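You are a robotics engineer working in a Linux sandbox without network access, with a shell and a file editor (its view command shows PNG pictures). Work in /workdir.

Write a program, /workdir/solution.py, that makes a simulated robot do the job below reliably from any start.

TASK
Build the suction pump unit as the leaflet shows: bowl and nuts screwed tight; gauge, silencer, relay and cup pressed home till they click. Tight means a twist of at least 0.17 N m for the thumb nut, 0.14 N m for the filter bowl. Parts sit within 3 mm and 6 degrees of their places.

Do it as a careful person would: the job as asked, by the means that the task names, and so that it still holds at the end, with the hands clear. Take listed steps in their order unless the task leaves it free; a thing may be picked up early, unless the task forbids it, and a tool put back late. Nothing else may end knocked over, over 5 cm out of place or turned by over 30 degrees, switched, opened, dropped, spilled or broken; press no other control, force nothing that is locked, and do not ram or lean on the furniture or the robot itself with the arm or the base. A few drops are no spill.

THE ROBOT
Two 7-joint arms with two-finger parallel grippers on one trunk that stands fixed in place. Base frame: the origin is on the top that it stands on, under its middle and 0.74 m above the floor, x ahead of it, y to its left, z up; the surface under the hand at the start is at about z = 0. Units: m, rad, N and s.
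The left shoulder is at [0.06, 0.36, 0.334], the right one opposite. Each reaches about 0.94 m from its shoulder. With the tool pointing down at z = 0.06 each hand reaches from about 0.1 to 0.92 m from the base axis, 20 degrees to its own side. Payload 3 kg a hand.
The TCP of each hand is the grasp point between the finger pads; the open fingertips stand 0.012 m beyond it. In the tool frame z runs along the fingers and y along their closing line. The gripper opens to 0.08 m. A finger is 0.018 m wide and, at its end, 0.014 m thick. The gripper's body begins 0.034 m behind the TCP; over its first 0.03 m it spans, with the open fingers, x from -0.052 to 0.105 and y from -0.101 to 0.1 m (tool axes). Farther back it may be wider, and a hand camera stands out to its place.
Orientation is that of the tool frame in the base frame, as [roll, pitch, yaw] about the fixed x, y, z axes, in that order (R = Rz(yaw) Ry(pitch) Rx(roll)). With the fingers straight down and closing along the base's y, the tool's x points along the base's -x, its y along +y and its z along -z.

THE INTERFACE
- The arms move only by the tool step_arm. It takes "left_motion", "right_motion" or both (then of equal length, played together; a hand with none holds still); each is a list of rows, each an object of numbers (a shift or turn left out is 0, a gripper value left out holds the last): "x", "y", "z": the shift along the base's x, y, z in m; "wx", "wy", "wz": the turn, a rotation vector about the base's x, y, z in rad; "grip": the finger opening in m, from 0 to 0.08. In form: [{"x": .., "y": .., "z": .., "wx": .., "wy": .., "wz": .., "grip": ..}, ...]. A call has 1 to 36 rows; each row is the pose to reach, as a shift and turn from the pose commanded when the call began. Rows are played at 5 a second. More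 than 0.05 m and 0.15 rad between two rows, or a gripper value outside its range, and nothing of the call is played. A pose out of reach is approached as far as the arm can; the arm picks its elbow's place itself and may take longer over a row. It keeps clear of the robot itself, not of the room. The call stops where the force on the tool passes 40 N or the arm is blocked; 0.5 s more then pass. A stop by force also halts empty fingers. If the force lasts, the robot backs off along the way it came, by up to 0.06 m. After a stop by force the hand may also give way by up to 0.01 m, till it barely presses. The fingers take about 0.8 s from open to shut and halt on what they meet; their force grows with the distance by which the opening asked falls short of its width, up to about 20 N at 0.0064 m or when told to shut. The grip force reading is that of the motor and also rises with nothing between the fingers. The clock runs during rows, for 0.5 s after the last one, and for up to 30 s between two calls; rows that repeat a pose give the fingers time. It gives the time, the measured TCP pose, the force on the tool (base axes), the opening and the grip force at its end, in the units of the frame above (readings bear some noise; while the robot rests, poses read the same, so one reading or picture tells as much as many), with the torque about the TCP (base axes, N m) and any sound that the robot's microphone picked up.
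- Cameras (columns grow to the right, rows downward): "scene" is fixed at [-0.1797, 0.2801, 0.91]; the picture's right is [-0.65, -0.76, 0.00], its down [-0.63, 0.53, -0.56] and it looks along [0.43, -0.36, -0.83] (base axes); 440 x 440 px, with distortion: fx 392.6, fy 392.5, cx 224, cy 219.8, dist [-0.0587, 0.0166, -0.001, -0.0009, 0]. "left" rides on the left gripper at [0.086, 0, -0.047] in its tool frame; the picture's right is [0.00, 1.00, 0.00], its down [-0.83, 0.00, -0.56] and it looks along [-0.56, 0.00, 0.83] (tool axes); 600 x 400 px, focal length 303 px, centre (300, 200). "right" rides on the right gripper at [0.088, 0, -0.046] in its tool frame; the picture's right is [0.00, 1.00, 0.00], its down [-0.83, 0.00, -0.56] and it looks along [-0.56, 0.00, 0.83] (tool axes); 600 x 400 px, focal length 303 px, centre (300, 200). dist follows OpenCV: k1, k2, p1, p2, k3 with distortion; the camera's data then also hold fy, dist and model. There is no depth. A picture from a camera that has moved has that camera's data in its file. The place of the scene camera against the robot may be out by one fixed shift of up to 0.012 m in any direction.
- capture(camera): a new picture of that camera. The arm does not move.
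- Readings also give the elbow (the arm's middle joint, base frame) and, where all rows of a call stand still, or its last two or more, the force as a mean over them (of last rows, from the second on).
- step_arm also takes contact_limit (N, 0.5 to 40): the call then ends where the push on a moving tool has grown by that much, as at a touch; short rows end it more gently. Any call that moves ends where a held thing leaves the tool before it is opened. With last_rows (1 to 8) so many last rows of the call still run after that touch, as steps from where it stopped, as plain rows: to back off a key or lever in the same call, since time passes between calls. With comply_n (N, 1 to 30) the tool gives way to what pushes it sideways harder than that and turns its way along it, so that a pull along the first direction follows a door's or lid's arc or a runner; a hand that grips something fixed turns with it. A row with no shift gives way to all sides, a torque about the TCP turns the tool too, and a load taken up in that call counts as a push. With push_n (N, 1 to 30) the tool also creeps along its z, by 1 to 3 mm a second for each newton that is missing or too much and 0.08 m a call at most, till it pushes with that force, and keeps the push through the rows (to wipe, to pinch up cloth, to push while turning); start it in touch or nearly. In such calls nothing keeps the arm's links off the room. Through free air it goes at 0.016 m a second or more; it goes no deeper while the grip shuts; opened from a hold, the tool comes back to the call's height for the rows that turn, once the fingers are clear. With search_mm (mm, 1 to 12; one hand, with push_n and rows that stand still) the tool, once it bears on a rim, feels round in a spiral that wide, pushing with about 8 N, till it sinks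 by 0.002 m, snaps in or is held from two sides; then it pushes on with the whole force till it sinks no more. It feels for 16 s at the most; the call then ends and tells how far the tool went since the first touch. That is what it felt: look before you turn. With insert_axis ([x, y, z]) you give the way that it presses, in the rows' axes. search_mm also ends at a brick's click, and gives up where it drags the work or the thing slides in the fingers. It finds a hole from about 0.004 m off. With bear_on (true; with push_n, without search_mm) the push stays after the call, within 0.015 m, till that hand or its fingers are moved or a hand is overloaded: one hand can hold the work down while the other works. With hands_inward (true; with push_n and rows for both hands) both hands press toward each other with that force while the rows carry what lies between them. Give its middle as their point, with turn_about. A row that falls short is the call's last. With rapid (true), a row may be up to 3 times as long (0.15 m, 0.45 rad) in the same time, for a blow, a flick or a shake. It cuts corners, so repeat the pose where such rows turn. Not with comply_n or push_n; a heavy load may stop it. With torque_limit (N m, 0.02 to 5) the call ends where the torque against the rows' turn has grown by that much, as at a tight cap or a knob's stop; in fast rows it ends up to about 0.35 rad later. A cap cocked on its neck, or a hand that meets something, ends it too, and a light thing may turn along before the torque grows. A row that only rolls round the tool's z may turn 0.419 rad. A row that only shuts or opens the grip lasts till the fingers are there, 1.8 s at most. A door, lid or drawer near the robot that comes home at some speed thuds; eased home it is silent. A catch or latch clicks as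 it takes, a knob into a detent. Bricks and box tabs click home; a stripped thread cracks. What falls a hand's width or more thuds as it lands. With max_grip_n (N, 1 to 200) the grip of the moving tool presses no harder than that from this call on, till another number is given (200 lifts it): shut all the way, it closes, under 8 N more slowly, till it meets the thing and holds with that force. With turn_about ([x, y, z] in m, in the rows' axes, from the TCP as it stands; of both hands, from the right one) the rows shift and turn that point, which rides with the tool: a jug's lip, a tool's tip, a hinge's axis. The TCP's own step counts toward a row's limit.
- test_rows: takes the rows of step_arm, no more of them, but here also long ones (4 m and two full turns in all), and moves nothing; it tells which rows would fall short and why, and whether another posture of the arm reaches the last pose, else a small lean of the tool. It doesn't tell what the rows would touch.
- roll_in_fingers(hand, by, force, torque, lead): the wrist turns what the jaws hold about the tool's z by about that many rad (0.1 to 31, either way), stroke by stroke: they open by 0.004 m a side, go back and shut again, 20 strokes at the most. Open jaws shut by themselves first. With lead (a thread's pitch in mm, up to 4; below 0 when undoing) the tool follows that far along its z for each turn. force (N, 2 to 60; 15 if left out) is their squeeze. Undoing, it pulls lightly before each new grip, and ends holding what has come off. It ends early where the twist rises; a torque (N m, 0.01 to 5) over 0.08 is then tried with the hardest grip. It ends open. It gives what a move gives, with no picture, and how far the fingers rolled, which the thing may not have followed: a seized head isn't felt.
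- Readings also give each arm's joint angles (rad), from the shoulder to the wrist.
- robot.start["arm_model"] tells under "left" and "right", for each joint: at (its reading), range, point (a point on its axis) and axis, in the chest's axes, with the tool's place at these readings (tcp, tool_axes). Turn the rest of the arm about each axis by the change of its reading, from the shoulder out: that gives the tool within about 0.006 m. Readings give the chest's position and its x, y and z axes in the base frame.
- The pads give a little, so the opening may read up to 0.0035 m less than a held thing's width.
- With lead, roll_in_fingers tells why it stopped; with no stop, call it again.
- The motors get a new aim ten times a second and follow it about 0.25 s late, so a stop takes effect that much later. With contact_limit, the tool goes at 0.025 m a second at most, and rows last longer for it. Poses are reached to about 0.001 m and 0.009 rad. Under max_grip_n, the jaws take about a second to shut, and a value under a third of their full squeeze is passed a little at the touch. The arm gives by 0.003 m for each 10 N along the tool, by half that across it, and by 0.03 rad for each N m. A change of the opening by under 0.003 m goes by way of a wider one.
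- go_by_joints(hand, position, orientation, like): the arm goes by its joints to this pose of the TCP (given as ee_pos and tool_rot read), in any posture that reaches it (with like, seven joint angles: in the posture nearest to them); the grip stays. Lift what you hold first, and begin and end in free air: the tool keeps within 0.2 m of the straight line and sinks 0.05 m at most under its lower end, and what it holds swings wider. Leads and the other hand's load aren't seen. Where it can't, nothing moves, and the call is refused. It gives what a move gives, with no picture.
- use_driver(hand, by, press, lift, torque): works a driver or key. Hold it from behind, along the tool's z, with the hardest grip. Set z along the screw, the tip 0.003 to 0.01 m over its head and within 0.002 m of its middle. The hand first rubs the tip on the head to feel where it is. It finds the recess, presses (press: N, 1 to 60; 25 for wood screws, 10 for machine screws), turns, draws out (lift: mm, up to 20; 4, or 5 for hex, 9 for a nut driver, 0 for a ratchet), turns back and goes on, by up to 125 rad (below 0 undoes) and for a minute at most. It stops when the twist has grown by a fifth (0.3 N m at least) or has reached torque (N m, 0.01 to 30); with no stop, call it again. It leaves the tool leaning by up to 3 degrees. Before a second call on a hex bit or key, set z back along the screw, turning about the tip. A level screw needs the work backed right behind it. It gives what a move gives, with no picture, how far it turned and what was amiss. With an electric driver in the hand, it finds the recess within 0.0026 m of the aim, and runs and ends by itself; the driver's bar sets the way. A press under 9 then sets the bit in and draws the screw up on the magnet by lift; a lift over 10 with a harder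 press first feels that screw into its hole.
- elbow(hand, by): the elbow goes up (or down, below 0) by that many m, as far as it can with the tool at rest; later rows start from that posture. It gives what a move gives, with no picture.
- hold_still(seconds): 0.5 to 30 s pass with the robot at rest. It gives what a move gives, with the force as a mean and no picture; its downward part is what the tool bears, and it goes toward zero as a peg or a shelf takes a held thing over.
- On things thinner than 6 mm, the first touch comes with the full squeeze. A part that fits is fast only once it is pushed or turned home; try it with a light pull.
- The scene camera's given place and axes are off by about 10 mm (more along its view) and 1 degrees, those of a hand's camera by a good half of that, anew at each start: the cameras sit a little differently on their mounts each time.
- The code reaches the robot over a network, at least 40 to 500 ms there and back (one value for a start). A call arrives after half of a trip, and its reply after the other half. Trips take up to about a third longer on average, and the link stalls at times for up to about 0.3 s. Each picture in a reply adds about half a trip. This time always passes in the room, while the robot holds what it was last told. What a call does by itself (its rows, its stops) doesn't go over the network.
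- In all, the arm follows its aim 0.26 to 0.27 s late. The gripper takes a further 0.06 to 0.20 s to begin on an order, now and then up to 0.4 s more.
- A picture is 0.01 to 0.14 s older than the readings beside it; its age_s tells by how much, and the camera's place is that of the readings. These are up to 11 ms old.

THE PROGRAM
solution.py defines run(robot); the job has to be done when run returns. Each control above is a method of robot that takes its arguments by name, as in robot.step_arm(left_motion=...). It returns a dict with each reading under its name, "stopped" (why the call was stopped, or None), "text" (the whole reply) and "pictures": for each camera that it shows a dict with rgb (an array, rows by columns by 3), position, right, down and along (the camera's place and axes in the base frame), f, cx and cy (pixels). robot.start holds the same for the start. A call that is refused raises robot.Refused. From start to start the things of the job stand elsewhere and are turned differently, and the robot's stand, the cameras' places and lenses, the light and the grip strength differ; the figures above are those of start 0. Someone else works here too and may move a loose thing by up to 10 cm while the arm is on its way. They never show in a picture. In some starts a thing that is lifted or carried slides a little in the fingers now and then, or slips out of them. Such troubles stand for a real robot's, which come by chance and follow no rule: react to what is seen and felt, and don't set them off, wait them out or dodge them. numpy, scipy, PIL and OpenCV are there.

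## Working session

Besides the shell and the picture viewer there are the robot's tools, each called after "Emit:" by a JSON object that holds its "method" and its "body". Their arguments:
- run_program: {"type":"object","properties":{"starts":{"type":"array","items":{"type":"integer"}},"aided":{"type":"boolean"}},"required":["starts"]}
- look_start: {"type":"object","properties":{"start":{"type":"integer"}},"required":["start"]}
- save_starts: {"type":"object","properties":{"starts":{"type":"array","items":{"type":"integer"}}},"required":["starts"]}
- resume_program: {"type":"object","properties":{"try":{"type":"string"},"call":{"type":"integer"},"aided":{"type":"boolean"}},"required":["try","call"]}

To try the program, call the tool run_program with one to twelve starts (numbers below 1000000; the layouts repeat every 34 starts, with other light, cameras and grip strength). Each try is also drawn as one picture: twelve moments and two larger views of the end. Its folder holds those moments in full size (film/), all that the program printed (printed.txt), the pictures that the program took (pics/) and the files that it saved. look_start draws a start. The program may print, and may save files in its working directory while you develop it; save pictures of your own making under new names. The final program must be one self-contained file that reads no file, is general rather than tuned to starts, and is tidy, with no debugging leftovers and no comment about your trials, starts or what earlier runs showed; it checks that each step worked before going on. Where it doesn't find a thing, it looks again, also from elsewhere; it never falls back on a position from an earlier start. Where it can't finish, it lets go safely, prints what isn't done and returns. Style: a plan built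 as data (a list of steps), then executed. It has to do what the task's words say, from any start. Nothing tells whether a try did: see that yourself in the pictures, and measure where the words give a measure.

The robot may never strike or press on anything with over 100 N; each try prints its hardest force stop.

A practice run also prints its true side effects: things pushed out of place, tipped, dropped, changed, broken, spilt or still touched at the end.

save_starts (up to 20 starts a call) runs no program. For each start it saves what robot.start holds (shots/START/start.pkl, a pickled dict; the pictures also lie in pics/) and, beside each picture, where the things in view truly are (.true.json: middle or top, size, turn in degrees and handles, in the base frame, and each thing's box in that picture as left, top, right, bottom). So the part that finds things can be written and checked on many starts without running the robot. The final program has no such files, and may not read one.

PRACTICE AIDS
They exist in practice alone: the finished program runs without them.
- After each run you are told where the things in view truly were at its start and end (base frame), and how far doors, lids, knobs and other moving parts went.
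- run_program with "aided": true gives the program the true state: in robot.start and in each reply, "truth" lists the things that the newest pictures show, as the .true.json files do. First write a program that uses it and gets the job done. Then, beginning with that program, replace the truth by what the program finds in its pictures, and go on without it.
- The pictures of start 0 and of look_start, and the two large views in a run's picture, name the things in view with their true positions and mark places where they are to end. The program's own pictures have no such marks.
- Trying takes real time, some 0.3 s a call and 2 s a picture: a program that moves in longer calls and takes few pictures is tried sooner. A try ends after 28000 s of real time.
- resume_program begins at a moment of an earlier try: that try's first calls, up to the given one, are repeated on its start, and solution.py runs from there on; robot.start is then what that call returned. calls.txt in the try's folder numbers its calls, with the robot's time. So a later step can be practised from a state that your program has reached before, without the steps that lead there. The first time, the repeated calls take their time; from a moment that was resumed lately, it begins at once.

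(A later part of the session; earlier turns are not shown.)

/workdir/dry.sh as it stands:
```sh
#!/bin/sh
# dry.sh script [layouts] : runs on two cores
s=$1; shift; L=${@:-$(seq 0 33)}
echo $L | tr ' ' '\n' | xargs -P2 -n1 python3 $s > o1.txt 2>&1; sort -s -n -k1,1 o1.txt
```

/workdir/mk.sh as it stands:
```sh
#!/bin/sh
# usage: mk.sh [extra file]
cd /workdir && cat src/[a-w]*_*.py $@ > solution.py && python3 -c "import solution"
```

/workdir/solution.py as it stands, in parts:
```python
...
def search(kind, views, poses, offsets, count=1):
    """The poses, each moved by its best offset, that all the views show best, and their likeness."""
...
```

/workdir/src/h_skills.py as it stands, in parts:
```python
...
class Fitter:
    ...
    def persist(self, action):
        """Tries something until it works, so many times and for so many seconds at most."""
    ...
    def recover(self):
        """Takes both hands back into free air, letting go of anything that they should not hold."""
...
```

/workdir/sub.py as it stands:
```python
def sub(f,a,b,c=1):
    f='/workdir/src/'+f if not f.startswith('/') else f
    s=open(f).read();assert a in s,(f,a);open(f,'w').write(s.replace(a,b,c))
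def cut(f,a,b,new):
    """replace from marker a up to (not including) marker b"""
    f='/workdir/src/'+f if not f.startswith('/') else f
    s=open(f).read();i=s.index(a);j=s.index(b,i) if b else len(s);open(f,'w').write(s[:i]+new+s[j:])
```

```bash
cd /workdir; (./dry.sh fake.py 0 14 > dry.out 2>&1 &) ; cat src/h_skills.py
```

```text
# ---------------------------------------------------------------- handling the parts

ATTEMPTS = 8
PATIENCE = 1500
GRIP_SPREAD = np.array([0.0007, 0.0002, 0.001, 0.015, 0.025, 0.02])


@dataclass
class Step:
    """A part that goes to a site of the chassis, and how it is made fast there.

    The heights are those of its underside, in millimetres: where it enters, where it comes to rest, and at home.
    Where the fingers have no room, it may be let go by as much as drop above its rest.
    If it halts by more than ledge above its rest, it has caught on something.
    A part with a thread is gripped at grip above its home and turned until it takes the torque.
    """
    part: str
    site: tuple
    entry: float
    rest: float
    home: float
    finish: str = 'leave'
    drop: float = 0.0
    ledge: float = np.inf
    pitch: float = 0.0
    grip: float = 0.0
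    torque: float = 0.0

    def seat(self, height):
        return shift(np.array([*self.site, height]) * MM)


@dataclass
class Hold:
    """A part in a hand, a rotation of the tool at which it can be laid down, and how often it failed to go on.

    A rough hold is good only for moving the part aside.
    """
    hand: str
    name: str
    grasp: Grasp
    lie: np.ndarray
    rough: bool = False
    failures: int = 0


class Fitter:
    """Carries out the steps, checks each, and tries again where one did not work."""

    def __init__(self, robot, parts):
        self.body = Body(robot)
        self.bench = Bench(self.body, parts)
        self.exits, self.doubted, self.staged, self.placed = {}, [], [], None

    def persist(self, action):
        """Tries something until it works, so many times and for so many seconds at most."""
        deadline = self.body.reading['clock'] + PATIENCE
        for shunned in self.bench.shunned.values():
            shunned.clear()
        for attempt in range(1, ATTEMPTS + 1):
            try:
                return action()
            except Trouble:
                self.recover()
                if attempt == ATTEMPTS or self.body.reading['clock'] > deadline:
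                    raise

    def free_chassis(self):
        """Draws the chassis a little away from a foot of the robot, if the hands have no room at one of its sites."""
        if foot_room(self.bench.chassis.pose) < FOOT_ROOM:
            with suppress(Trouble):
                self.persist(partial(self.tow, roomy_place(self.bench)))

    def tow(self, goal):
        bench, body = self.bench, self.body
        if foot_room(goal) < foot_room(bench.chassis.pose) + 0.006 or not (approach := towing(bench, goal)):
            return
        hand, tool = approach.hand, self.hover(approach)
        self.come_down(hand, tool)
        body.grip(hand, 0)
        grip = inv(bench.chassis.pose) @ body.pose(hand)
        body.nudge(hand, 0.004 * UP, 20)
        for _ in range(3):
            body.glide(hand, shift(0.002 * UP) @ goal @ grip, 26, 0.002)
        body.nudge(hand, -0.003 * UP, 20)
        drawn = body.pose(hand) @ inv(grip)
        bench.chassis = bench.chassis.at(shift(drawn[:3, 3] * [1, 1, 0]) @ spin(np.arctan2(*drawn[1::-1, 0])))
        body.grip(hand, approach.opening)
        self.exits[hand] = body.pose(hand)[:3, 3] + CRUISE * UP, UP
        self.withdraw(hand)
        bench.refit_chassis(bench.look_round(bench.chassis.centre, [(0.24, 0.4)] * 2))
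        if foot_room(goal) > foot_room(bench.chassis.pose) + 0.006:
            raise Trouble('the chassis has not come all the way')

    def carry_out(self, step):
        def go_on():
            if self.placed is None:
                self.bring(step)
            getattr(self, step.finish)(step)

        self.placed, self.body.clicked = None, False
        self.persist(go_on)

    def bring(self, step):
        """Gets a part from wherever it is on to its site, planning afresh after every move."""
        bench = self.bench
        for _ in range(10):
            if bench.held and bench.held.rough:
                self.set_down()
            part = self.held_part() if bench.held else bench.find(step.part)
            seat = bench.chassis.pose @ step.seat(step.rest)
            moves = Planner(bench, part, seat, step.drop * MM).best(bench.held)
            if not moves and (bench.held.grasp.slant > 0.85 if bench.held else part.axis[2] < -0.5):
                moves = Planner(bench, part).best(bench.held)
            if not moves:
                self.set_down() if bench.held else self.make_room(part, seat)
            elif not bench.held:
                self.pick(part, moves[0])
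            elif isinstance(moves[0], Meeting):
                self.hand_over(moves[0])
            elif self.insert(step, moves[0]):
                return
        self.set_down()
        raise Trouble(f'the {step.part} could not be brought to its site')

    def make_room(self, part, seat):
        """Moves one loose part to a free spot: the one that is wanted, or else one that is near it or near its seat."""
        bench = self.bench
        fresh = [t for t in bench.loose() if all(norm(t.centre - spot) > 0.04 for spot in self.staged)]
        focus = part.centre if part in fresh else seat[:3, 3]
        near = [t for t in fresh if norm(t.centre - focus) < 0.14]
        for lead in sorted(near, key=lambda t: norm(t.centre - focus) - t.centre[2]):
            leads = [t for t in bench.loose() if t.name == lead.name and overlap(t, lead)]
            for thing in [part] if lead is part else bench.examine(leads[0]) if leads else ():
                if approach := Planner(bench, thing).snatching():
                    self.pick(thing, approach)
                    return self.set_down()
        self.staged.clear()
        raise Trouble(f'the hands have no room at the {part.name}')

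    # ---- going in and drawing back

    def hover(self, approach, leeway=0.0):
        """Brings a hand high above one of the tool poses of an approach, and tells which pose that is."""
        bench, body, hand = self.bench, self.body, approach.hand
        bench.park(OTHER[hand])
        if not bench.held:
            body.grip(hand, approach.opening)
        k = bench.travel(hand, approach.hovers)
        tool, top = self.reachable(hand, approach.tools[k], leeway), forward(hand, approach.hovers[k])[7, :3, 3]
        self.exits[hand] = top, unit(top - tool[:3, 3])
        return tool

    def reachable(self, hand, tool, leeway):
        """A tool pose that the robot will go straight to: this one, or one farther from its foot by some of the leeway."""
        palm = apply(tool, -0.05 * UP)
        away = unit((palm - FOOT_LINES[norm(FOOT_LINES - palm).argmin()]) * [1, 1, 0])
        for pose in shift(np.outer(np.arange(0, leeway + 0.001, 0.002), away)) @ tool:
            balls = link_balls(hand, forward(hand, self.body.line_to(hand, pose)))
            if self.bench.space(hand, []).furniture_gap(balls).min() > 0.002 and self.body.reaches(hand, pose):
                return pose
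        self.balk(hand, tool, 'the arm cannot go down there')

    def balk(self, hand, tool, reason):
        """Gives up a tool pose, so that the next plan takes another one if it can."""
        self.bench.shunned[hand].append(self.body.line_to(hand, tool)[-1])
        raise Trouble(reason)

    def come_down(self, hand, tool):
        if self.body.glide(hand, shift(0.025 * self.exits[hand][1]) @ tool, 6):
            self.body.glide(hand, tool, 4, 0.003)
        if norm((self.body.pose(hand) - tool)[:3, 3]) > 0.004:
            self.balk(hand, tool, 'the hand met something on its way down')

    def withdraw(self, hand):
        """Draws a hand back the way it came in, giving way sideways if it catches."""
        if hand in self.exits:
            body, (top, way) = self.body, self.exits.pop(hand)
            pose = shift(max(0, (top - body.pose(hand)[:3, 3]) @ way) * way) @ body.pose(hand)
            if not body.glide(hand, pose, 10) and not body.glide(hand, pose, 20):
                if body.call('step_arm', **body.motion(hand, pose, 0.004), comply_n=3)['stopped']:
                    raise Trouble(f'the {hand} hand is caught')

    def recover(self):
        """Takes both hands back into free air, letting go of anything that they should not hold."""
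        body, held = self.body, self.bench.held
        for hand in list(self.exits):
            with suppress(Trouble):
                if body.reading[hand + '_grasp_force'] > 5 and not (held and held.hand == hand):
                    body.grip(hand, body.opening(hand) + 0.009)
                self.withdraw(hand)

    # ---- the part in the hand

    def held_part(self):
        held = self.bench.held
        return Thing(held.name, held.grasp.shape, self.body.pose(held.hand) @ inv(held.grasp.pose))

    def close_on(self, hand, part, tool, width=None):
        """Shuts a hand that stands at about a tool pose on a part, and tells the grasp that this gives.

        The pads centre the part; along them it stays where it was.
        """
        body, opening, rough = self.body, self.body.opening(hand), not width
        body.grip(hand, 0)
        width = width or max(body.opening(hand) + 0.001, 0.007)
        if not -0.0048 < body.opening(hand) - width < 0.003:
            body.grip(hand, opening)
            self.balk(hand, tool, f'the fingers missed the {part.name}')
        miss, points = apply(inv(body.pose(hand)), tool[:3, 3]), apply(inv(tool), part.cloud())
        pinched = points[between_pads(points), 1]
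        middle = (pinched.min() + pinched.max()) / 2 if rough and len(pinched) else 0.0
        return Grasp(part.shape, inv(part.pose) @ tool @ shift(-miss[0], middle, -miss[2]), width)

    def feel(self):
        """Checks that the part is still between the pads as it was."""
        held, opening = self.bench.held, self.body.opening(self.bench.held.hand)
        if opening < 0.002:
            self.bench.last_seen[held.name] = self.held_part().centre * [1, 1, 0]
            self.bench.held = None
            self.withdraw(held.hand)
            self.body.grip(held.hand, 0.06)
            raise Trouble(f'the {held.name} slipped out of the fingers')
        if abs(opening - held.grasp.width + 0.001) > 0.0045:
            held.grasp = Grasp(held.grasp.shape, held.grasp.pose, opening + 0.001)
            self.recover()
            self.set_down()
            raise Trouble(f'the {held.name} turned in the fingers')

    def regard(self, views):
        """Measures afresh how the part sits between the pads, and tells how far it had slid.

        The likeliest case counts most: it is as it was, it has sunk, or, as only two pictures tell, it has turned.
        """
        held, belief = self.bench.held, self.held_part()
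        kind, tool = KINDS[held.name], self.body.pose(held.hand)
        ray, closing = unit(belief.centre - views[0].eye), tool[:3, 1]
        sinking = np.outer(np.arange(0.002, 0.016, 0.0004), closing * closing[2] - UP)
        cases = [(1.15, 1, [belief.pose]), (1.08, 1.5, search(kind, views, belief.pose[None], sinking)[0])]
        if len(views) > 1:
            depth, angle = lattice(ticks(0.012, 0.002), ticks(0.65, 0.05)).T
            shifted = shift(np.outer(depth, ray)) @ about(tool[:3, 3], rotmat(np.outer(angle, closing))) @ belief.pose
            cases.append((1, 4, search(kind, views, shifted, np.outer(ticks(0.012, 0.0004), np.cross(ray, closing)), 3)[0]))
        options = []
        for credit, slack, poses in cases:
            for pose in poses:
                prior = pose, GRIP_SPREAD * [slack, 1, slack, 1, slack, 1] * (1 if views[1:] else 0.3), tool[:3, :3]
                part = fit(belief.at(pose), views, (4, 3, 2, 1.5), prior=prior)
                options.append((credit * agreement(part, views), part))
        part = max(options, key=first)[1]
        held.grasp = Grasp(part.shape, inv(part.pose) @ tool, held.grasp.width)
        return norm(part.cloud() - belief.cloud()).max()

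    # ---- picking, passing and putting down

    def pick(self, part, approach):
        bench, hand, leeway = self.bench, approach.hand, 0.0 if approach.grasp else 0.006
        tool, view, others = self.hover(approach, leeway), bench.snap(hand), bench.things(without=part)
        lying = part.pose, [0.003, 0.003, 0.0005, 0.02, 0.02, 0.05], np.eye(3)
        seen = fit(part, [view], occluders=others, prior=lying)
        if merit(seen, [view]) > FAINT and norm(seen.centre - part.centre) < 0.004:
            moved = shift(seen.centre - part.centre)
            part, tool = part.at(moved @ part.pose), self.reachable(hand, moved @ tool, leeway)
        elif view.shows(part.centre[None], others, 20)[0] and all(norm(spot - part.centre) > 0.003 for spot in self.doubted):
            self.doubted.append(part.centre)
            bench.leads[part] = FAINT
            bench.notice(view, [part.name])
            raise Trouble(f'the {part.name} is no longer where it was')
        self.come_down(hand, tool)
        if approach.grasp:
            part = part.at(tool @ inv(approach.grasp.pose))
        grasp = self.close_on(hand, part, tool, approach.grasp and approach.grasp.width)
        bench.held = Hold(hand, part.name, grasp, tool[:3, :3], rough=not approach.grasp)
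        bench.forget(part)
        self.withdraw(hand)
        self.feel()

    def hand_over(self, meeting):
        bench, body, held = self.bench, self.body, self.bench.held
        giver, taker, grasp = held.hand, OTHER[held.hand], meeting.grasp
        bench.park(taker)
        body.grip(taker, grasp.span)
        bench.travel(giver, [meeting.giving])
        self.feel()
        bench.travel(taker, meeting.taking)
        self.exits[taker] = body.pose(taker)[:3, 3], -body.pose(taker)[:3, 2]
        body.glide(taker, self.held_part().pose @ grasp.pose @ shift(0, 0, -0.06), 6)
        self.feel()
        self.regard([bench.snap(giver), bench.snap(taker)])
        tool = self.held_part().pose @ grasp.pose
        if hands_gap((inv(held.grasp.pose) @ grasp.pose)[None], held.grasp.width, grasp.span) < 0.001:
            raise Trouble(f'the {held.name} slid too far for the other hand to take it')
        if body.reaches(taker, tool) and body.glide(taker, tool @ shift(0, 0, -0.028), 5):
            body.glide(taker, tool, 5, 0.003)
        if norm((body.pose(taker) - tool)[:3, 3]) > 0.004:
            self.balk(taker, tool, 'the hands could not meet')
        grasp = self.close_on(taker, self.held_part(), tool, grasp.width)
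        bench.held = Hold(taker, held.name, grasp, grasp.pose[:3, :3] if grasp.slant < 0.85 else DOWN)
        body.grip(giver, held.grasp.span)
        back = -body.pose(giver)[:3, 2]
        self.exits = {giver: (body.pose(giver)[:3, 3] + STANDOFF * back, back)}
        self.withdraw(giver)
        bench.park(giver)
        self.feel()

    def set_down(self):
        """Lays a held part on a free spot of the bench, from where it can be picked up anew."""
        bench, body, held = self.bench, self.body, self.bench.held
        if not held:
            return
        opening, space, options = min(held.grasp.span + 0.004, 0.08), bench.space(held.hand, bench.things()), []
        for spots, (price, rot) in product(np.array_split(bench.free_spots(held.name)[:400:4], 5), enumerate((held.lie, DOWN))):
            reach = -(np.vstack([held.grasp.load, box_points(hand_boxes(opening), 1)]) @ rot[2]).min()
            tools = frame(turn(2, HEADINGS) @ rot, spots[:, None] + (reach + 0.004) * UP).reshape(-1, 4, 4)
            costs = 4 * price + 0.1 * np.arange(len(spots)).repeat(len(HEADINGS))
            options.append(descent(space, held.grasp, tools, opening, CRUISE, costs))
            if price and any(options):
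                break
        else:
            raise Trouble(f'there is no room to put the {held.name} down')
        tool = self.hover(cheapest(options))
        if body.glide(held.hand, shift(0, 0, 0.02) @ tool, 3):
            body.glide(held.hand, shift(0, 0, -0.007) @ tool, 2, 0.0015)
        body.grip(held.hand, opening)
        self.staged.append(self.held_part().centre)
        bench.leads[self.held_part()], bench.held = 1.0, None
        self.withdraw(held.hand)

    # ---- fitting

    def insert(self, step, approach):
        """Lowers the held part on to its site, feeling round if it lands on a rim. False if it needs a new plan."""
        bench, body, hand = self.bench, self.body, approach.hand
        tool = self.hover(approach)
        seat = inv(bench.chassis.pose) @ tool @ inv(approach.grasp.pose)
        self.feel()
        views = bench.both_views(self.held_part().centre)
        self.feel()
        if max(self.regard(views), bench.refit_chassis(views, [self.held_part()])) > 0.003:
            return False
        tool, depth = bench.chassis.pose @ seat @ bench.held.grasp.pose, step.entry * MM - seat[2, 3]
        overshoot, near = 0.003 * (seat[2, 3] < (step.rest + 1) * MM), min(depth / 2, 0.008)

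        def gap():
            return 0.0 if body.clicked else self.held_part().pose[2, 3] - seat[2, 3]

        if body.glide(hand, shift((depth + 0.006) * UP) @ tool, 5):
            body.glide(hand, shift(-overshoot * UP) @ tool, 4, 0.0015)
            for before in (gap() for _ in range(3)):
                if before > min(near, step.ledge * MM):
                    body.grope(hand)
                if gap() > before - 0.002:
                    break
        self.feel()
        if gap() > near:
            bench.held.failures += 1
            self.withdraw(hand)
            if bench.held.failures > 2:
                self.set_down()
            raise Trouble(f'the {step.part} would not go on')
        for limit in (10, 18, 26) if step.finish == 'press' else ():
            if not body.clicked:
                body.nudge(hand, ((step.home - 10) * MM - self.held_part().pose[2, 3]) * UP, limit, 0.001)
        body.grip(hand, approach.opening)
        self.placed, bench.held = Thing(step.part, approach.grasp.shape, seat), None
        bench.fitted.append(self.placed)
        bench.last_seen.pop(step.part, None)
        self.withdraw(hand)
        self.measure(step, hand)
        return True

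    def measure(self, step, hand):
        """Looks at the part on its site and notes its height. If it does not sit there, it counts as loose again."""
        bench, placed = self.bench, self.placed
        views = [bench.snap(hand)]
        views += filter(None, [bench.look(apply(bench.chassis.pose, placed.centre), 0.17, 0.85, unlike=views)])
        bench.refit_chassis(views)
        site, others = bench.chassis.pose @ placed.pose, bench.assembly(without=placed)
        heights = np.arange(step.home - 3, step.entry + 2) * MM - site[2, 3]
        pose = search(KINDS[step.part], views, shift(np.outer(heights, UP)) @ site, np.zeros((1, 3)))[0][0]
        sitting = pose, [0.002, 0.002, 0.005, 0.1, 0.1, 0.1], np.eye(3)
        part = fit(placed.at(pose), views, (3, 2, 1.5), FREE, others, prior=sitting)

        def sits(thing):
            return (norm((thing.pose - site)[:2, 3]) < 0.0028 and angle_between(thing.axis, UP) < 0.09
                    and step.home - 3 < thing.pose[2, 3] / MM < step.rest + step.drop + 3)

        if agreement(part, views, others) < 0.4 or not sits(part):
            bench.fitted.remove(placed)
            bench.leads[part], self.placed = 1.0, None
            studied = bench.examine(part)
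            if not studied or not sits(part := studied[0]):
                self.body.clicked = False
                raise Trouble(f'the {step.part} does not sit on its site')
            bench.forget(part)
            bench.fitted.append(placed)
        placed.pose[2, 3], self.placed = part.pose[2, 3] if step.finish != 'leave' else step.home * MM, placed

    def leave(self, step):
        """A part that only lies in its place needs nothing more."""

    def press(self, step):
        """Presses a part home with the shut fingertips, unless it has clicked home already."""
        bench, body = self.bench, self.body
        if body.clicked:
            return
        planner = Planner(bench, self.placed, bench.chassis.pose @ step.seat(step.home))
        if not (approach := planner.from_above(self.placed.shape.corners[:, 2].max() + 0.0135, 0.002)):
            raise Trouble(f'there is no room to press the {step.part}')
        hand, tool = approach.hand, self.hover(approach)
        body.glide(hand, shift(0, 0, self.placed.pose[2, 3] - step.home * MM + 0.004) @ tool, 5)
        body.glide(hand, shift(0, 0, -0.014) @ tool, 30, 0.001)
        self.withdraw(hand)
        body.grip(hand, 0.06)
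        self.measure(step, hand)
        if not body.clicked and self.placed.pose[2, 3] / MM > step.home + 1.2:
            raise Trouble(f'the {step.part} has not clicked home')

    def screw(self, step):
        """Runs a nut or the bowl down its thread with a light grip, then turns it on till it takes its torque."""
        bench, body, width = self.bench, self.body, KINDS[step.part].holds[0][1] * MM
        planner = Planner(bench, self.placed, bench.chassis.pose @ step.seat(step.home))
        if not (plan := planner.screwing(step.grip * MM, width + 0.0075)):
            raise Trouble(f'there is no room to turn the {step.part}')
        approach, stroke = plan
        hand, tool = approach.hand, self.hover(approach)
        self.come_down(hand, tool)
        if not (stroke := next((s for s in STROKES if s <= stroke and body.reaches(hand, tool @ spin(s))), None)):
            self.balk(hand, tool, f'the wrist cannot turn the {step.part}')
        wind, squeeze = partial(body.wind, hand, tool, approach.opening), 2.5 * step.torque / width
        strokes = int(2 * np.pi * (self.placed.pose[2, 3] / MM - step.home + 2) / step.pitch / stroke) + 2
        for left in range(strokes, -1, -1):
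            if wind(stroke, width - 0.0045, 0.12) or not left:
                wind(min(stroke, 1), 0.0, 1.2 * step.torque, 0.05, squeeze)
                if tight := wind(min(stroke, 1), 0.0, step.torque, 0.05, squeeze):
                    break
                squeeze = min(1.3 * squeeze, 50)
        self.withdraw(hand)
        self.measure(step, hand)
        if not tight or self.placed.pose[2, 3] / MM > step.home + 2.5:
            raise Trouble(f'the {step.part} is not tight')
```

```bash
cd /workdir; cat src/i_plan.py src/e_body.py; sed -n 1,40p src/a_geometry.py
```

```text
# ---------------------------------------------------------------- the job

NUT = dict(finish='screw', pitch=1, grip=15, torque=0.25)
PLAN = [
    Step('rubber pad', NEST, entry=27, rest=9, home=9, drop=10),
    Step('vacuum pump', NEST, entry=27, rest=21, home=21),
    Step('clamp plate', NEST, entry=77, rest=42.4, home=42.4, ledge=2.3),
    Step('thumb nut', STUD_A, entry=63.3, rest=53.4, home=47.4, **NUT),
    Step('thumb nut', STUD_B, entry=63.3, rest=53.4, home=47.4, **NUT),
    Step('valve coil', VALVE, entry=81.5, rest=36.6, home=36.6),
    Step('filter element', FILTER, entry=48, rest=32.8, home=32.8),
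    Step('thumb nut', VALVE, entry=81.5, rest=72.5, home=66.6, **NUT),
    Step('filter bowl', FILTER, entry=62.5, rest=31.3, home=25.4, finish='screw', pitch=2, grip=34, torque=0.22),
    Step('bronze silencer', VENT, entry=31.6, rest=19, home=15.3, finish='press'),
    Step('vacuum gauge', PORT, entry=33.3, rest=20.5, home=17.4, finish='press'),
    Step('suction cup', BARB, entry=42, rest=35.5, home=33.2, finish='press'),
    Step('relay', SOCKET, entry=24.2, rest=19.3, home=19.3, finish='press')]


def run(robot):
    fitter, left = Fitter(robot, [step.part for step in PLAN]), list(PLAN)
    try:
        fitter.persist(fitter.bench.survey)
        fitter.free_chassis()
        while left:
            fitter.carry_out(left[0])
            left.pop(0)
    except Trouble as trouble:
        print(f'Stopped: {trouble}. Not done: ' + ', '.join(step.part for step in left))
    for tidy in (fitter.set_down, partial(fitter.bench.park, 'left'), partial(fitter.bench.park, 'right')):
        try:
            tidy()
        except Trouble as trouble:
            print(f'While clearing the hands: {trouble}.')
    if not left:
        print('The pump unit is built.')
# ---------------------------------------------------------------- the robot

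# With the upper arm leant farther back than this, the robot picks postures of its own, whose ways cannot be checked.
FARTHEST_BACK = -0.97


class Body:
    """The robot's controls and its latest readings."""

    def __init__(self, robot):
        self.robot, self.reading, self.clicked = robot, robot.start, False
        self.limits = {h: np.sort(np.array(robot.start['arm_model'][h]['range']).T * JOINT_SIGNS[h] + JOINT_OFFSETS, 0)
                       for h in HANDS}
        for lower, _ in self.limits.values():
            lower[1] = max(lower[1], FARTHEST_BACK)

    def call(self, control, **arguments):
        try:
            reply = getattr(self.robot, control)(**arguments)
        except self.robot.Refused as refusal:
            raise Trouble(f'{control} was refused: {refusal}') from None
        if 'clock' in reply:
            self.reading = reply
        heard = str(reply.get('heard'))
        self.clicked = (self.clicked or 'click' in heard or 'snap' in heard) and 'pop' not in heard
        return reply

    def joints(self, hand):
        return np.array(self.reading[hand + '_joint angles']) * JOINT_SIGNS[hand] + JOINT_OFFSETS

    def pose(self, hand):
        rot = Rotation.from_euler('xyz', self.reading[hand + '_tool_rot']).as_matrix()
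        return frame(rot, self.reading[hand + '_ee_pos'])

    def opening(self, hand):
        return self.reading[hand + '_opening']

    def grip(self, hand, opening):
        self.call('step_arm', **{hand + '_motion': [{'grip': float(np.clip(opening, 0, 0.08))}]}, max_grip_n=200)

    def motion(self, hand, pose, pace=0.02, **fingers):
        """The rows that take the tool straight to a pose, by so many metres each."""
        start = self.pose(hand)
        way = np.r_[pose[:3, 3] - start[:3, 3], rotvec(pose[:3, :3] @ start[:3, :3].T)]
        count = min(36, int(max(norm(way[:3]) / pace, norm(way[3:]) / 0.13)) + 1)
        return {hand + '_motion': [dict(zip(('x', 'y', 'z', 'wx', 'wy', 'wz'), (way * (k + 1) / count).tolist()), **fingers)
                                   for k in range(count)]}

    def line_to(self, hand, pose):
        """The postures that the arm will pass if the tool goes straight to a pose."""
        return follow(hand, self.joints(hand), between(self.pose(hand), pose, [0.33, 0.67, 1]))

    def reaches(self, hand, pose):
        """Whether the robot would take the tool straight to a pose."""
        return 'would fall short' not in self.call('test_rows', **self.motion(hand, pose))['text']

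    def glide(self, hand, pose, limit, pace=0.02):
        """Moves the tool straight to a pose, or until it pushes with so many newtons. Tells whether it got there."""
        reply = self.call('step_arm', **self.motion(hand, pose, pace), contact_limit=limit)
        return not reply['stopped'] and norm(self.pose(hand)[:3, 3] - pose[:3, 3]) < 0.005

    def nudge(self, hand, offset, limit, pace=0.02):
        return self.glide(hand, shift(offset) @ self.pose(hand), limit, pace)

    def grope(self, hand):
        """Feels round in a spiral for the way down."""
        self.call('step_arm', **{hand + '_motion': [{'x': 0.0}] * 3}, push_n=8, search_mm=3, insert_axis=[0, 0, -1])

    def wind(self, hand, pose, wide, stroke, shut, torque, pace=0.418, squeeze=200):
        """From a pose, grips, rolls the wrist by a stroke, lets go and rolls back. Tells whether it met the torque."""
        there, back = ([dict(zip(('wx', 'wy', 'wz'), (angle * pose[:3, 2]).tolist()))
                        for angle in np.linspace(*ends, int(np.ceil(stroke / step)) + 1)]
                       for ends, step in (((0, stroke), pace), ((stroke, 0), 0.418)))
        rows = [{**there[0], 'grip': shut}, *there[1:], back[0], {**back[0], 'grip': wide}, *back[1:]]
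        reply = self.call('step_arm', **{hand + '_motion': rows}, torque_limit=torque, max_grip_n=squeeze)
        if reply['stopped'] or self.opening(hand) < wide - 0.002:
            self.grip(hand, wide)
            self.call('step_arm', **self.motion(hand, pose))
        return 'torque grew' in str(reply['stopped'])

    def swing_to(self, hand, q):
        """Goes to a posture by the joints. False if the robot refuses to."""
        pose = forward(hand, q)[7]
        try:
            reply = self.call('go_by_joints', hand=hand, position=pose[:3, 3].tolist(), orientation=euler(pose),
                              like=((q - JOINT_OFFSETS) * JOINT_SIGNS[hand]).tolist())
        except Trouble:
            return False
        if reply['stopped']:
            raise Trouble(reply['stopped'])
        return True


"""Builds the suction pump unit with two arms.

The hand cameras find the work by fitting shape models to the edges and colours in their pictures.
Every move is checked against a model of the room, and every step of PLAN is checked before the next.
Lengths are in metres, except in the shape tables, which are in millimetres.
"""
from collections import Counter
from contextlib import suppress
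from dataclasses import dataclass, field
from functools import cache, cached_property, lru_cache, partial
from itertools import product
from operator import attrgetter, itemgetter

import cv2
import numpy as np
from scipy.spatial import cKDTree
from scipy.spatial.transform import Rotation

MM = 0.001
QUARTER = np.pi / 2
UP = np.array([0.0, 0.0, 1.0])
DOWN = np.diag([-1.0, 1.0, -1.0])
inv = np.linalg.inv
first = itemgetter(0)


class Trouble(Exception):
    """Something that was tried did not work."""


# ---------------------------------------------------------------- poses

def norm(v):
    return np.sqrt(np.einsum('...i,...i', v, v))


def unit(v):
    v = np.asarray(v, float)
    return v / np.maximum(norm(v), 1e-12)[..., None]
```

```bash
cd /workdir; cat src/g_planner.py
```

```text
# ---------------------------------------------------------------- choosing grasps

CRUISE = 0.105
STANDOFF = 0.12
HANDOVER_COST = 3.0
MEETING_PLACES = np.array([(0.37, 0.0, 0.22), (0.42, 0.0, 0.29), (0.46, 0.03, 0.37)])
DIAL = np.arange(24) * np.pi / 12
FOOT_ROOM = 0.15
MANIFOLD_WIDTH = 0.044
STROKES = (2.5, 1.65, 1.05, 0.5)
cost_of = attrgetter('cost')


def between_pads(points):
    return (np.abs(points[..., 0]) < 0.0105) & (points[..., 2] < 0.013)


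def span_of(points, tools):
    """The opening with which the fingers pass some points freely on their way along each tool's axis."""
    points = apply(inv(tools), points)
    return 2 * np.where(between_pads(points), np.abs(points[..., 1]), 0).max(-1) + 0.009


@dataclass(eq=False)
class Grasp:
    """How the tool holds a part: its pose in the part's frame, and the width between the pads."""
    shape: Shape
    pose: np.ndarray
    width: float
    cost: float = 0.0

    @property
    def slant(self):
        return angle_between(self.pose[:3, 2], -UP)

    @property
    def load(self):
        return apply(inv(self.pose), self.shape.corners)

    @cached_property
    def span(self):
        return max(float(span_of(self.shape.cloud, self.pose)), self.width + 0.009)


@dataclass
class Approach:
    """Ways for a hand to come down to a grasp in a straight line: tool poses, and for each the posture high above it."""
    cost: float
    hand: str
    grasp: Grasp
    opening: float
    tools: list
    hovers: list


@dataclass
class Meeting:
    """A way to pass a part: the giver's posture, the taker's postures before it closes in, and the taker's grasp."""
    cost: float
    giving: np.ndarray
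    taking: list
    grasp: Grasp


@cache
def grasps(kind):
    """The grasps that a kind of part allows, from above, aslant, from the side and from below."""
    found = []
    for (rank, (height, width, *phase)), slant, depth in product(enumerate(kind.holds), range(-165, 181, 15), (1, 4, 7)):
        pose = spin(np.radians(sum(phase))) @ frame(turn(1, np.radians(slant)) @ DOWN, height * MM * UP)
        grasp = Grasp(kind.shape, pose @ shift(0, 0, -depth * MM), width * MM, 0.2 * rank + 0.03 * depth)
        points, boxes = apply(inv(grasp.pose), kind.shape.cloud), hand_boxes(grasp.width + 0.002)
        deeper = np.vstack([points, points - 0.0015 * UP])
        if box_distance(boxes, deeper).min() > 0 and box_distance(boxes[:len(PALM_BOXES)], points).min() > 0.007:
            found.append(grasp)
    return found


def spins(kind, count=24):
    """The turns about its axis that leave a part looking the same."""
    count = kind.sides or count
    return spin(np.arange(count) * 2 * np.pi / count)


def pinch(gaps, least, ample=0.008):
    """The cost of going through narrow gaps."""
    return np.where(gaps > least, 1.5 * np.maximum(0, 1 - gaps / ample) ** 2, np.inf)


def rise_from(bottom):
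    return max(0.05, CRUISE - bottom)


def descent(space, grasp, tools, opening, rise, costs=0.0, ways=UP, turning=0.0, least=0.0008):
    """The best approach to any of some tool poses, with room to roll on by so much there; None if there is none.

    The way of each pose is how the hand shifts, on drawing back, for each metre that it rises.
    """
    costs, ways = costs + space.stigma(tools), ways + np.zeros((len(tools), 3))
    wrists = apply(tools, [[0, 0, -0.207]])[:, 0] - BASES[space.hand] - 0.334 * UP
    gaps = np.where(np.isfinite(costs) & (norm(wrists) < 0.83), 1.0, -1.0)
    for height in (0, 0.012, 0.03, 0.06, rise):
        live = np.flatnonzero(gaps > least)
        if len(live):
            gaps[live] = np.minimum(gaps[live], space.hand_gap(shift(height * ways[live]) @ tools[live], opening, reach=0.008))
    costs = costs + pinch(gaps, least)
    live = np.argsort(costs)[:min(300, np.isfinite(costs).sum())]
    which, q = space.solutions(tools[live])
    which, found = live[which], []
    prices = np.where(q[:, 6] + turning < space.limits[1, 6] - 0.04, costs[which], np.inf)
    for cost, k, posture in space.choices(which, q, prices, 16):
        line = follow(space.hand, posture, shift(np.outer([0.33, 0.67, 1], rise * ways[k])) @ tools[k])
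        rolled = follow(space.hand, posture + turning * np.eye(7)[6], tools[k] @ spin(np.arange(turning, -0.01, -0.3)))
        if space.allows(np.vstack([line, rolled])):
            whirl = min(5, (np.abs(np.diff(line, axis=0, prepend=[posture])).max() / 0.25) ** 3)
            found.append((cost + whirl + max(0, space.strain(line[-1]) - space.strain(posture)), tools[k], line[-1]))
        if len(found) > 3 and cost > min(map(first, found)):
            break
    if not found:
        return None
    costs, tools, hovers = zip(*[one for one in sorted(found, key=first) if one[0] < min(map(first, found)) + 3])
    return Approach(costs[0], space.hand, grasp, opening, tools, hovers)


def cheapest(options):
    return min(filter(None, options), key=cost_of, default=None)


@cache
def fine_hand_model(opening):
    fingers, rest = hand_boxes(opening, fingers_only=True), np.reshape(PALM_BOXES + WRIST_BOXES, (-1, 3, 2)) * MM
    return np.vstack([fingers, rest]), np.vstack([box_points(fingers, 0.003), box_points(rest, 0.01)])


def hands_gap(poses, opening, other_opening):
    """The least room between a hand and the other one at some poses in its tool frame."""
    (boxes, points), (other_boxes, other_points) = (fine_hand_model(round(o, 3)) for o in (opening, other_opening))
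    return min(box_distance(boxes, apply(poses, other_points)).min(),
               box_distance(other_boxes, apply(inv(poses), points)).min())


@cache
def mates(kind, held, wanted):
    """The spins of a grasp by which a second hand can take a held part, the best first, each with its cost."""
    found, backs = [], shift(np.outer([0, 0.008, 0.016, 0.028, 0.045, 0.07], UP))
    for pose in spins(kind, 4) @ wanted.pose:
        relative = inv(held.pose) @ pose
        if relative[2, 2] < 0.4 and (gap := hands_gap(relative[None], held.width, wanted.span)) > 0.002:
            gap = min(gap, hands_gap(relative @ inv(backs), held.width, wanted.span),
                      hands_gap(backs @ relative, held.span, wanted.width))
            if gap > 0.002:
                found.append((2 * pinch(gap, 0.002) + 0.3 * abs(relative[1, 1]), Grasp(kind.shape, pose, wanted.width)))
    return sorted(found, key=first)


def foot_room(poses):
    """How far the nearest site of the chassis is from the robot's feet, at each of some poses."""
    sites = apply(poses, np.c_[[STUD_A, SOCKET, BARB, VALVE], np.zeros(4)] * MM)
    return norm(sites[..., None, :2] - FOOT_LINES[:, :2]).min((-1, -2))


def roomy_place(bench):
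    """The nearest free pose of the chassis that leaves the hands room between its sites and the robot's feet."""
    chassis, moves = bench.chassis, lattice(ticks(0.06, 0.005), ticks(0.06, 0.005), ticks(0.4, 0.05))
    poses = shift(moves * [1, 1, 0]) @ chassis.pose @ spin(moves[:, 2])
    costs = np.maximum(0, FOOT_ROOM + 0.018 - foot_room(poses)) + 0.3 * norm(moves * [1, 1, 0.08])
    others = [t for t in bench.things() + bench.furniture if t is not chassis]
    sole = chassis.shape.cloud[chassis.shape.cloud[:, 2] < MM][::5]
    free = (pose for pose in poses[np.argsort(costs)[:1500]] if all(t.distance(apply(pose, sole)).min() > 0.004 for t in others))
    return next(free, chassis.pose)


def towing(bench, goal):
    """The best approach to the manifold for drawing the chassis to a goal, or None."""
    along, side = lattice((-0.07, -0.05, -0.03, 0.03, 0.05), (0, np.pi)).T
    grips, options = frame(turn(2, side) @ DOWN, np.outer(along, [1, 0, 0]) + [0, PORT[1] * MM, 0.023]), []
    for hand in HANDS:
        gaps = bench.space(hand, bench.things(without=bench.chassis)).hand_gap(goal @ grips, MANIFOLD_WIDTH)
        options.append(descent(bench.space(hand, bench.things()), None, bench.chassis.pose @ grips, MANIFOLD_WIDTH + 0.01,
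                               CRUISE, 20 * np.abs(along) + pinch(gaps, 0.002)))
    return cheapest(options)


class Planner:
    """Finds the best chain of grasps that takes a part to its seat: in one hand, or passed once or twice.

    Without a seat, the chain only has to end with the part upright in a hand.
    """

    def __init__(self, bench, part, seat=None, drop=0.0):
        self.bench, self.part, self.seat, self.drop, self.kind = bench, part, seat, drop, KINDS[part.name]
        self.others = bench.things(without=part)
        for name in ('space', 'picking', 'seating', 'meeting'):
            setattr(self, name, cache(getattr(self, name)))

    def space(self, hand, with_part=None):
        """A hand's surroundings, with the part where it lies, in its seat, or left out."""
        part = self.part.at(self.seat) if with_part == 'seated' else self.part
        return self.bench.space(hand, self.others + [part] * bool(with_part))

    def pick_poses(self, grasp):
        """The tool poses of a grasp on the loose part that do not lean too far, and the cost of each lean."""
        poses = [self.part.pose]
        if self.kind.flips and abs(self.part.axis[2]) < 0.5:
            poses.append(flipped(self.part).pose)
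        if not self.kind.sides:
            poses = [pose @ spin(np.arctan2(pose[2, 1], pose[2, 0])) for pose in poses]
        tools = np.vstack([pose @ spins(self.kind) @ grasp.pose for pose in poses])
        lean, skew = angle_between(tools[:, :3, 2], -UP), np.abs(tools[:, 2, 1])
        fair = (lean < 0.9) & (skew < 0.55)
        return tools[fair], (lean[fair] / 0.6) ** 2 + 2 * skew[fair] ** 2

    def picking(self, hand, grasp):
        tools, costs = self.pick_poses(grasp)
        space, rise = self.space(hand, 'lying'), rise_from(self.part.bottom)
        wide = descent(space, grasp, tools, min(grasp.span + 0.008, 0.08), rise, costs)
        if wide and wide.cost < costs.min() + 0.9:
            return wide
        return cheapest([wide, descent(space, grasp, tools, grasp.span - 0.001, rise, costs + 0.1)])

    def seating(self, hand, grasp):
        if self.seat is None:
            return Approach(0.0, hand, grasp, grasp.span, [], []) if grasp.slant < 0.1 else None
        options = []
        for drop in {0.0, self.drop}:
            tools = shift(drop * UP) @ self.seat @ spins(self.kind) @ grasp.pose
            shut = self.space(hand).hand_gap(tools, grasp.width, reach=0.002)
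            costs = np.where(shut > 0.0008, (grasp.slant / 0.52) ** 2 + 150 * drop, np.inf)
            rise = rise_from(self.seat[2, 3] + drop)
            options.append(descent(self.space(hand, 'seated'), grasp, tools, grasp.span - 0.002, rise, costs))
        return cheapest(options)

    def rough_poses(self, height, yaw, lean, skew, depth, aside):
        """Tool poses with a point of the part's axis between the pads, their openings, and what lean and misfit cost.

        Where the hand stands aside, one finger rakes the part to the middle as it shuts.
        """
        rots = turn(2, yaw) @ turn(1, lean) @ turn(0, skew) @ DOWN
        closing = np.abs(rots[:, :, 1] @ self.part.pose[:3, :3])
        square = closing.max(1) if self.kind.sides else np.maximum(closing[:, 2], norm(closing[:, :2]))
        on_flats = self.kind.flips & ((closing[:, 2] > 0.7) | bool(self.kind.sides))
        spare = 0.2 * np.ptp(self.part.shape.corners, axis=0).min() * on_flats * (depth / 0.0095) ** 2
        inset = np.c_[np.tanh(9 * rots[:, 2, 0]) * (depth - 0.003), aside, -depth - spare]
        tools = frame(rots, apply(self.part.pose, np.outer(height, UP))) @ shift(inset)
        spans = np.hstack([span_of(self.part.cloud(), some) for some in np.array_split(tools, 20)])
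        costs = (np.arccos(square.clip(0, 1)) / 0.35) ** 2 + (lean / 0.7) ** 2 + 4 * skew ** 2 + (depth / 0.007) ** 3
        off_middle = np.abs(height / self.part.shape.middle[2] - 1)
        return tools, np.ceil(spans / 0.004) * 0.004, costs + np.abs(aside) / 0.015 + 2 * off_middle ** 3

    def ways_out(self, tools):
        """Upright and slanting ways to draw the part out: each one's tool pose, its shift per rise, and its cost."""
        which, veer = lattice(range(len(tools)), (0, 0.45, -0.45, 0.85, -0.85)).T
        sides = tools[which.astype(int), :3, 1]
        ways = np.einsum('nij,nj->ni', rotmat(veer[:, None] * sides), UP - sides * sides[:, 2:])
        ways, cloud = ways / ways[:, 2:], self.part.cloud()
        passed = cloud[::len(cloud) // 80] + np.multiply.outer([0.012, 0.025, 0.04, 0.06], ways)[:, :, None]
        room = cKDTree(self.space('right').points).query(passed, distance_upper_bound=0.004)[0].min((0, 2))
        return which.astype(int), ways, np.where((room < 0.004) & (veer != 0), np.inf, veer ** 2)

    def snatching(self):
        """The best rough pick, good only for moving the part aside, or None.

        The search breeds from its near misses, and puts up with less and less room as it goes on.
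        """
        part, best = self.part, None
        spaces = [self.space(hand, 'lying') for hand in HANDS]
        random = np.random.default_rng(int(self.bench.body.reading['clock']))
        middle, heights = part.shape.middle[2], [hold[0] * MM for hold in self.kind.holds[:2]]
        heights = [middle, heights[1], 2 * middle - heights[1]] if self.kind.flips and heights[1:] else [middle, *heights]
        heading = np.arctan2(*part.pose[1::-1, 2 if abs(part.axis[2]) < 0.95 else 0])
        trials = lattice(heights, heading + DIAL, ticks(1.3, 0.26), (0, 0.25, -0.25), (0.003, 0.007, 0.0093), [0])
        bounds = np.array([(min(heights) - middle / 4, heading, -1.4, -0.5, 0.002, -0.03),
                           (max(heights) + middle / 4, heading + 6.5, 1.4, 0.5, 0.0095, 0.03)])
        for generation, least in enumerate(np.linspace(0.001, -0.0008, 14)):
            tools, openings, costs = self.rough_poses(*trials.T)
            gaps, slack = np.full((2, len(tools)), -1.0)
            for opening in np.unique(openings[openings < 0.081]):
                live = np.flatnonzero((openings == opening) & (costs < (best.cost - 0.3 if best else 11)))
                gaps[live] = spaces[0].hand_gap(tools[live], opening, reach=0.008)
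            live = np.argsort(0.0003 * costs - gaps.clip(None, 0.004))[:min(1000, (gaps > -1).sum())]
            room = np.max([space.arm_room(tools[live]) for space in spaces], 0)
            slack[live] = np.minimum(gaps[live] - least, (room - 0.012) / 2)
            for opening, space in product(np.unique(openings[slack > 0]), spaces):
                live = np.flatnonzero((openings == opening) & (slack > 0))
                live = live[np.argsort(costs[live])[:100]]
                which, ways, prices = self.ways_out(tools[live])
                best = cheapest([best, descent(space, None, tools[live[which]], opening, rise_from(part.bottom),
                                               costs[live[which]] + prices, ways, least=least)])
            if best and best.cost < 4 + generation:
                break
            fittest = np.argsort(0.0002 * costs - slack)
            niches = np.unique(np.rint(trials[fittest, 1:3] / 0.4), axis=0, return_index=True)[1]
            trials = trials[np.r_[fittest[:30], fittest[np.sort(niches)[:30]]]].repeat(25, 0)
            trials += random.normal(0, (0.002, 0.1, 0.08, 0.06, 0.001, 0.005), trials.shape) * random.random((len(trials), 1))
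            trials = np.vstack([trials.clip(*bounds), random.uniform(*bounds, (3000, 6))])
        return best

    def meeting(self, giver, held, wanted):
        taker, side = OTHER[giver], 1 if giver == 'right' else -1
        for price, grasp in mates(self.kind, held, wanted)[:2]:
            relative = inv(held.pose) @ grasp.pose
            across = unit(UP - relative[:3, 2])
            ahead = unit(np.cross(across, np.cross(UP + relative[:3, 2] + [1e-3, 0, 0], across)))
            level = np.diag([-side, side, -1]) @ np.array([np.cross(across, ahead), across, ahead])
            place, yaw, roll, pitch = lattice(range(len(MEETING_PLACES)), (0, 0.45, -0.45), (0, 0.4, -0.4), HEADINGS).T
            givers = frame(turn(2, yaw) @ turn(0, roll) @ turn(1, pitch) @ level, MEETING_PLACES[place.astype(int)])
            fair = np.flatnonzero(np.maximum(givers[:, 2, 2], (givers @ relative)[:, 2, 2]) < 0.2)
            costs = 0.2 * place[fair]
            for hand, tools in ((giver, givers[fair]), (taker, givers[fair] @ relative @ shift(0, 0, -STANDOFF))):
                which, q = self.space(hand).solutions(tools, 0.35)
                least = np.full(len(fair), np.inf)
                np.minimum.at(least, which, self.space(hand).strain(q))
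                costs += least
            for k in np.argsort(costs)[:12]:
                if postures := self.meeting_postures(giver, held, givers[fair[k]], givers[fair[k]] @ relative):
                    return Meeting(price + costs[k] / 2, *postures, grasp)
        return None

    def meeting_postures(self, giver, held, giving, taking):
        """Postures from which the giver can draw back and the taker can close in, or None."""
        postures = [None]
        for hand, start, way in ((giver, giving, -STANDOFF), (OTHER[giver], taking @ shift(0, 0, -STANDOFF), STANDOFF)):
            space = self.bench.space(hand, self.others, postures[0], transit=True)
            alone = self.bench.space(hand, self.others, transit=True)
            line = start @ shift(np.outer([0, 0.33, 0.67, 1], way * UP))
            if space.hand_gap(line[:1], 0.06)[0] < 0.015 or alone.hand_gap(line, 0.06, held.load).min() < 0.015:
                return None
            lines = [follow(hand, q, line) for _, _, q in space.choices(*space.solutions(line[:1]), 0, 4, 0.025)]
            postures = [q[0] for q in lines if alone.allows(q)]
            if not postures:
                return None
            if hand == giver:
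                offered = postures[0]
        return offered, postures

    def chains(self, held):
        """Each hand that may begin, with the grasps that follow one another and the least that they cost."""
        every = grasps(self.kind)
        upright = [g for g in every if g.slant < 0.3]
        sideways = [g for g in every if round(np.degrees(g.slant)) in (90, 135, 180)]
        tails = [()] + [(g,) for g in upright] + [(a, b) for a in sideways for b in upright if b.slant < 0.1]
        prices = [sum(g.cost + HANDOVER_COST for g in tail) + sum((g.slant / 0.52) ** 2 for g in tail[-1:]) for tail in tails]
        if held:
            starts = [(0, held.hand, held.grasp)]
        else:
            starts = [(g.cost + costs.min(), hand, g) for g in every if len(costs := self.pick_poses(g)[1]) for hand in HANDS]
        return sorted(((cost + (price if tail else (slant / 0.52) ** 2), hand, (grasp, *tail))
                       for cost, hand, grasp in starts for slant in [grasp.slant]
                       for price, tail in zip(prices, tails) if tail or slant < 0.85), key=first)

    def best(self, held=None):
        """The moves of the cheapest chain, if any: a pick unless the part is held, the meetings, and the seating."""
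        best, least = None, np.inf
        for bound, hand, chain in self.chains(held):
            if bound + 1.0 >= least:
                break
            hands = [hand, OTHER[hand], hand][:len(chain)]
            passes = list(zip(hands, chain, chain[1:]))
            if not (last := self.seating(hands[-1], chain[-1])) or not (held or self.picking(hand, chain[0])):
                continue
            moves = [] if held else [self.picking(hand, chain[0])]
            cost = sum(m.cost for m in moves + [last]) + sum(g.cost for g in chain) + HANDOVER_COST * len(passes)
            if cost + 0.5 >= least or not all(mates(self.kind, a, b) for _, a, b in passes):
                continue
            if cost + sum(mates(self.kind, a, b)[0][0] + 0.8 for _, a, b in passes) < least:
                meetings = [self.meeting(*one) for one in passes]
                if all(meetings) and (cost := cost + sum(m.cost for m in meetings)) < least:
                    best, least = moves + meetings + [last], cost
        return best

    def from_above(self, height, opening, turning=0.0):
        """The best approach to a height on the seated part's axis, with room to turn the hand by so much; or None."""
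        options, grasp = [], Grasp(self.kind.shape, frame(DOWN, height * UP), opening)
        for hand in HANDS:
            space, tools = self.space(hand), self.seat @ spin(DIAL) @ grasp.pose
            gaps = space.hand_gap(tools, opening, reach=0.008)
            swept = np.min([np.roll(gaps, k) for k in range(int(np.ceil(turning / 0.265)) + 1)], 0)
            rise = rise_from(tools[0, 2, 3] - 0.02)
            options.append(descent(space, grasp, tools, opening, rise, pinch(swept, 0.0003), turning=turning))
        return cheapest(options)

    def screwing(self, height, opening):
        """The best approach for turning the seated part and the stroke that it leaves room for, or None."""
        options = []
        for price, (lift, stroke) in enumerate(product((0, 0.003), STROKES)):
            if all(price + 0.5 < option[0] for option in options):
                if approach := self.from_above(height + lift, opening, stroke):
                    options.append((price + approach.cost, approach, stroke))
        return min(options, key=first)[1:] if options else None
```

```bash
cd /workdir; sleep 100; cat dry.out | cut -c1-220; python3 - <<'E'
from sub import *
sub('a_geometry.py','''    """Something that was tried did not work."""

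''','''    """Something that was tried did not work."""


# A fit or a search that is left with nothing to work on raises one of the latter two.
MISHAPS = Trouble, ValueError, IndexError

''')
sub('h_skills.py','''            except Trouble:
                self.recover()
                if attempt''','''            except MISHAPS:
                self.recover()
                if attempt''')
sub('h_skills.py','''            with suppress(Trouble):
                self.persist(partial''','''            with suppress(*MISHAPS):
                self.persist(partial''')
s=open('src/i_plan.py').read().replace('except Trouble as','except MISHAPS as');open('src/i_plan.py','w').write(s)
E
./mk.sh; python3 - <<'E'
import ast,re,collections
src=open('/workdir/solution.py').read();t=ast.parse(src)
words=collections.Counter(re.findall(r'[A-Za-z_]\w*',src))
names=set()
for n in ast.walk(t):
    if isinstance(n,(ast.FunctionDef,ast.ClassDef)): names.add(n.name)
    if isinstance(n,ast.Name) and isinstance(n.ctx,ast.Store): names.add(n.id)
    if isinstance(n,ast.alias): names.add(n.asname or n.name)
    if isinstance(n,ast.arg): names.add(n.arg)
    if isinstance(n,ast.Attribute) and isinstance(n.ctx,ast.Store): names.add(n.attr)
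used={n.id for n in ast.walk(t) if isinstance(n,ast.Name) and isinstance(n.ctx,ast.Load)}|{n.attr for n in ast.walk(t) if isinstance(n,ast.Attribute) and isinstance(n.ctx,ast.Load)}
print('unused',sorted(names-used))
for f in ast.walk(t):
    if isinstance(f,ast.FunctionDef):
        loads={n.id for n in ast.walk(f) if isinstance(n,ast.Name) and isinstance(n.ctx,ast.Load)}
        st={n.id for n in ast.walk(f) if isinstance(n,ast.Name) and isinstance(n.ctx,ast.Store)}|{a.arg for a in f.args.args}
        if u:=st-loads-{'_','self'}: print(f.name,u)
L=src.split('\n');print(len(L),max(map(len,L)),sum(len(l)>125 for l in L))
print([l for l in L if re.search(r'truth|open\(|pickle|print\(|layout|start \d|trial|debug|TODO',l)])
E
grep -n "#" solution.py | grep -v -- "-----" | cut -c1-170
```

```text
0 cpu66 sim1816 calls589 routes167/6(5s) room0 room9
14 cpu91 sim1800 calls588 routes153/0(3s) room11 room12
unused ['_', '__init__', 'leave', 'press', 'screw']
leave {'step'}
2637 149 17
['        trials = lattice(heights, heading + DIAL, ticks(1.3, 0.26), (0, 0.25, -0.25), (0.003, 0.007, 0.0093), [0])', '            tools, openings, costs = self.rough_poses(*trials.T)', '            niches = np.unique(np.rint(trials[fittest, 1:3] / 0.4), axis=0, return_index=True)[1]', '            trials = trials[np.r_[fittest[:30], fittest[np.sort(niches)[:30]]]].repeat(25, 0)', '            trials += random.normal(0, (0.002, 0.1, 0.08, 0.06, 0.001, 0.005), trials.shape) * random.random((len(trials), 1))', '            trials = np.vstack([trials.clip(*bounds), random.uniform(*bounds, (3000, 6))])', "        print(f'Stopped: {trouble}. Not done: ' + ', '.join(step.part for step in left))", "            print(f'While clearing the hands: {trouble}.')", "        print('The pump unit is built.')"]
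31:# A fit or a search that is left with nothing to work on raises one of the latter two.
423:# Joint angle = reading * sign + offset.
427:# Balls that cover each link of the right arm: link, x, y, z, radius. The left arm is its mirror image.
441:# The hand as boxes in the tool frame: x0, x1, y0, y1, z0, z1. A finger's y counts from its pad.
453:# The robot's controls keep these balls of a hand (x, y, z, radius), and one at each fingertip, off a line in each foot.
928:# Redness and blueness against green, their spread along and across that tint, and the range of log brightness.
1293:# With the upper arm leant farther back than this, the robot picks postures of its own, whose ways cannot be checked.
1394:# Routes keep above LOW_ZONE. Until the room has been measured, they also keep out of the zones where it might be.
1423:    # ---- the model
1454:    # ---- moving
1520:    # ---- looking
1609:    # ---- getting to know the bench
1675:    # ---- finding the parts
2298:    # ---- going in and drawing back
2350:    # ---- the part in the hand
2411:    # ---- picking, passing and putting down
2486:    # ---- fitting
```

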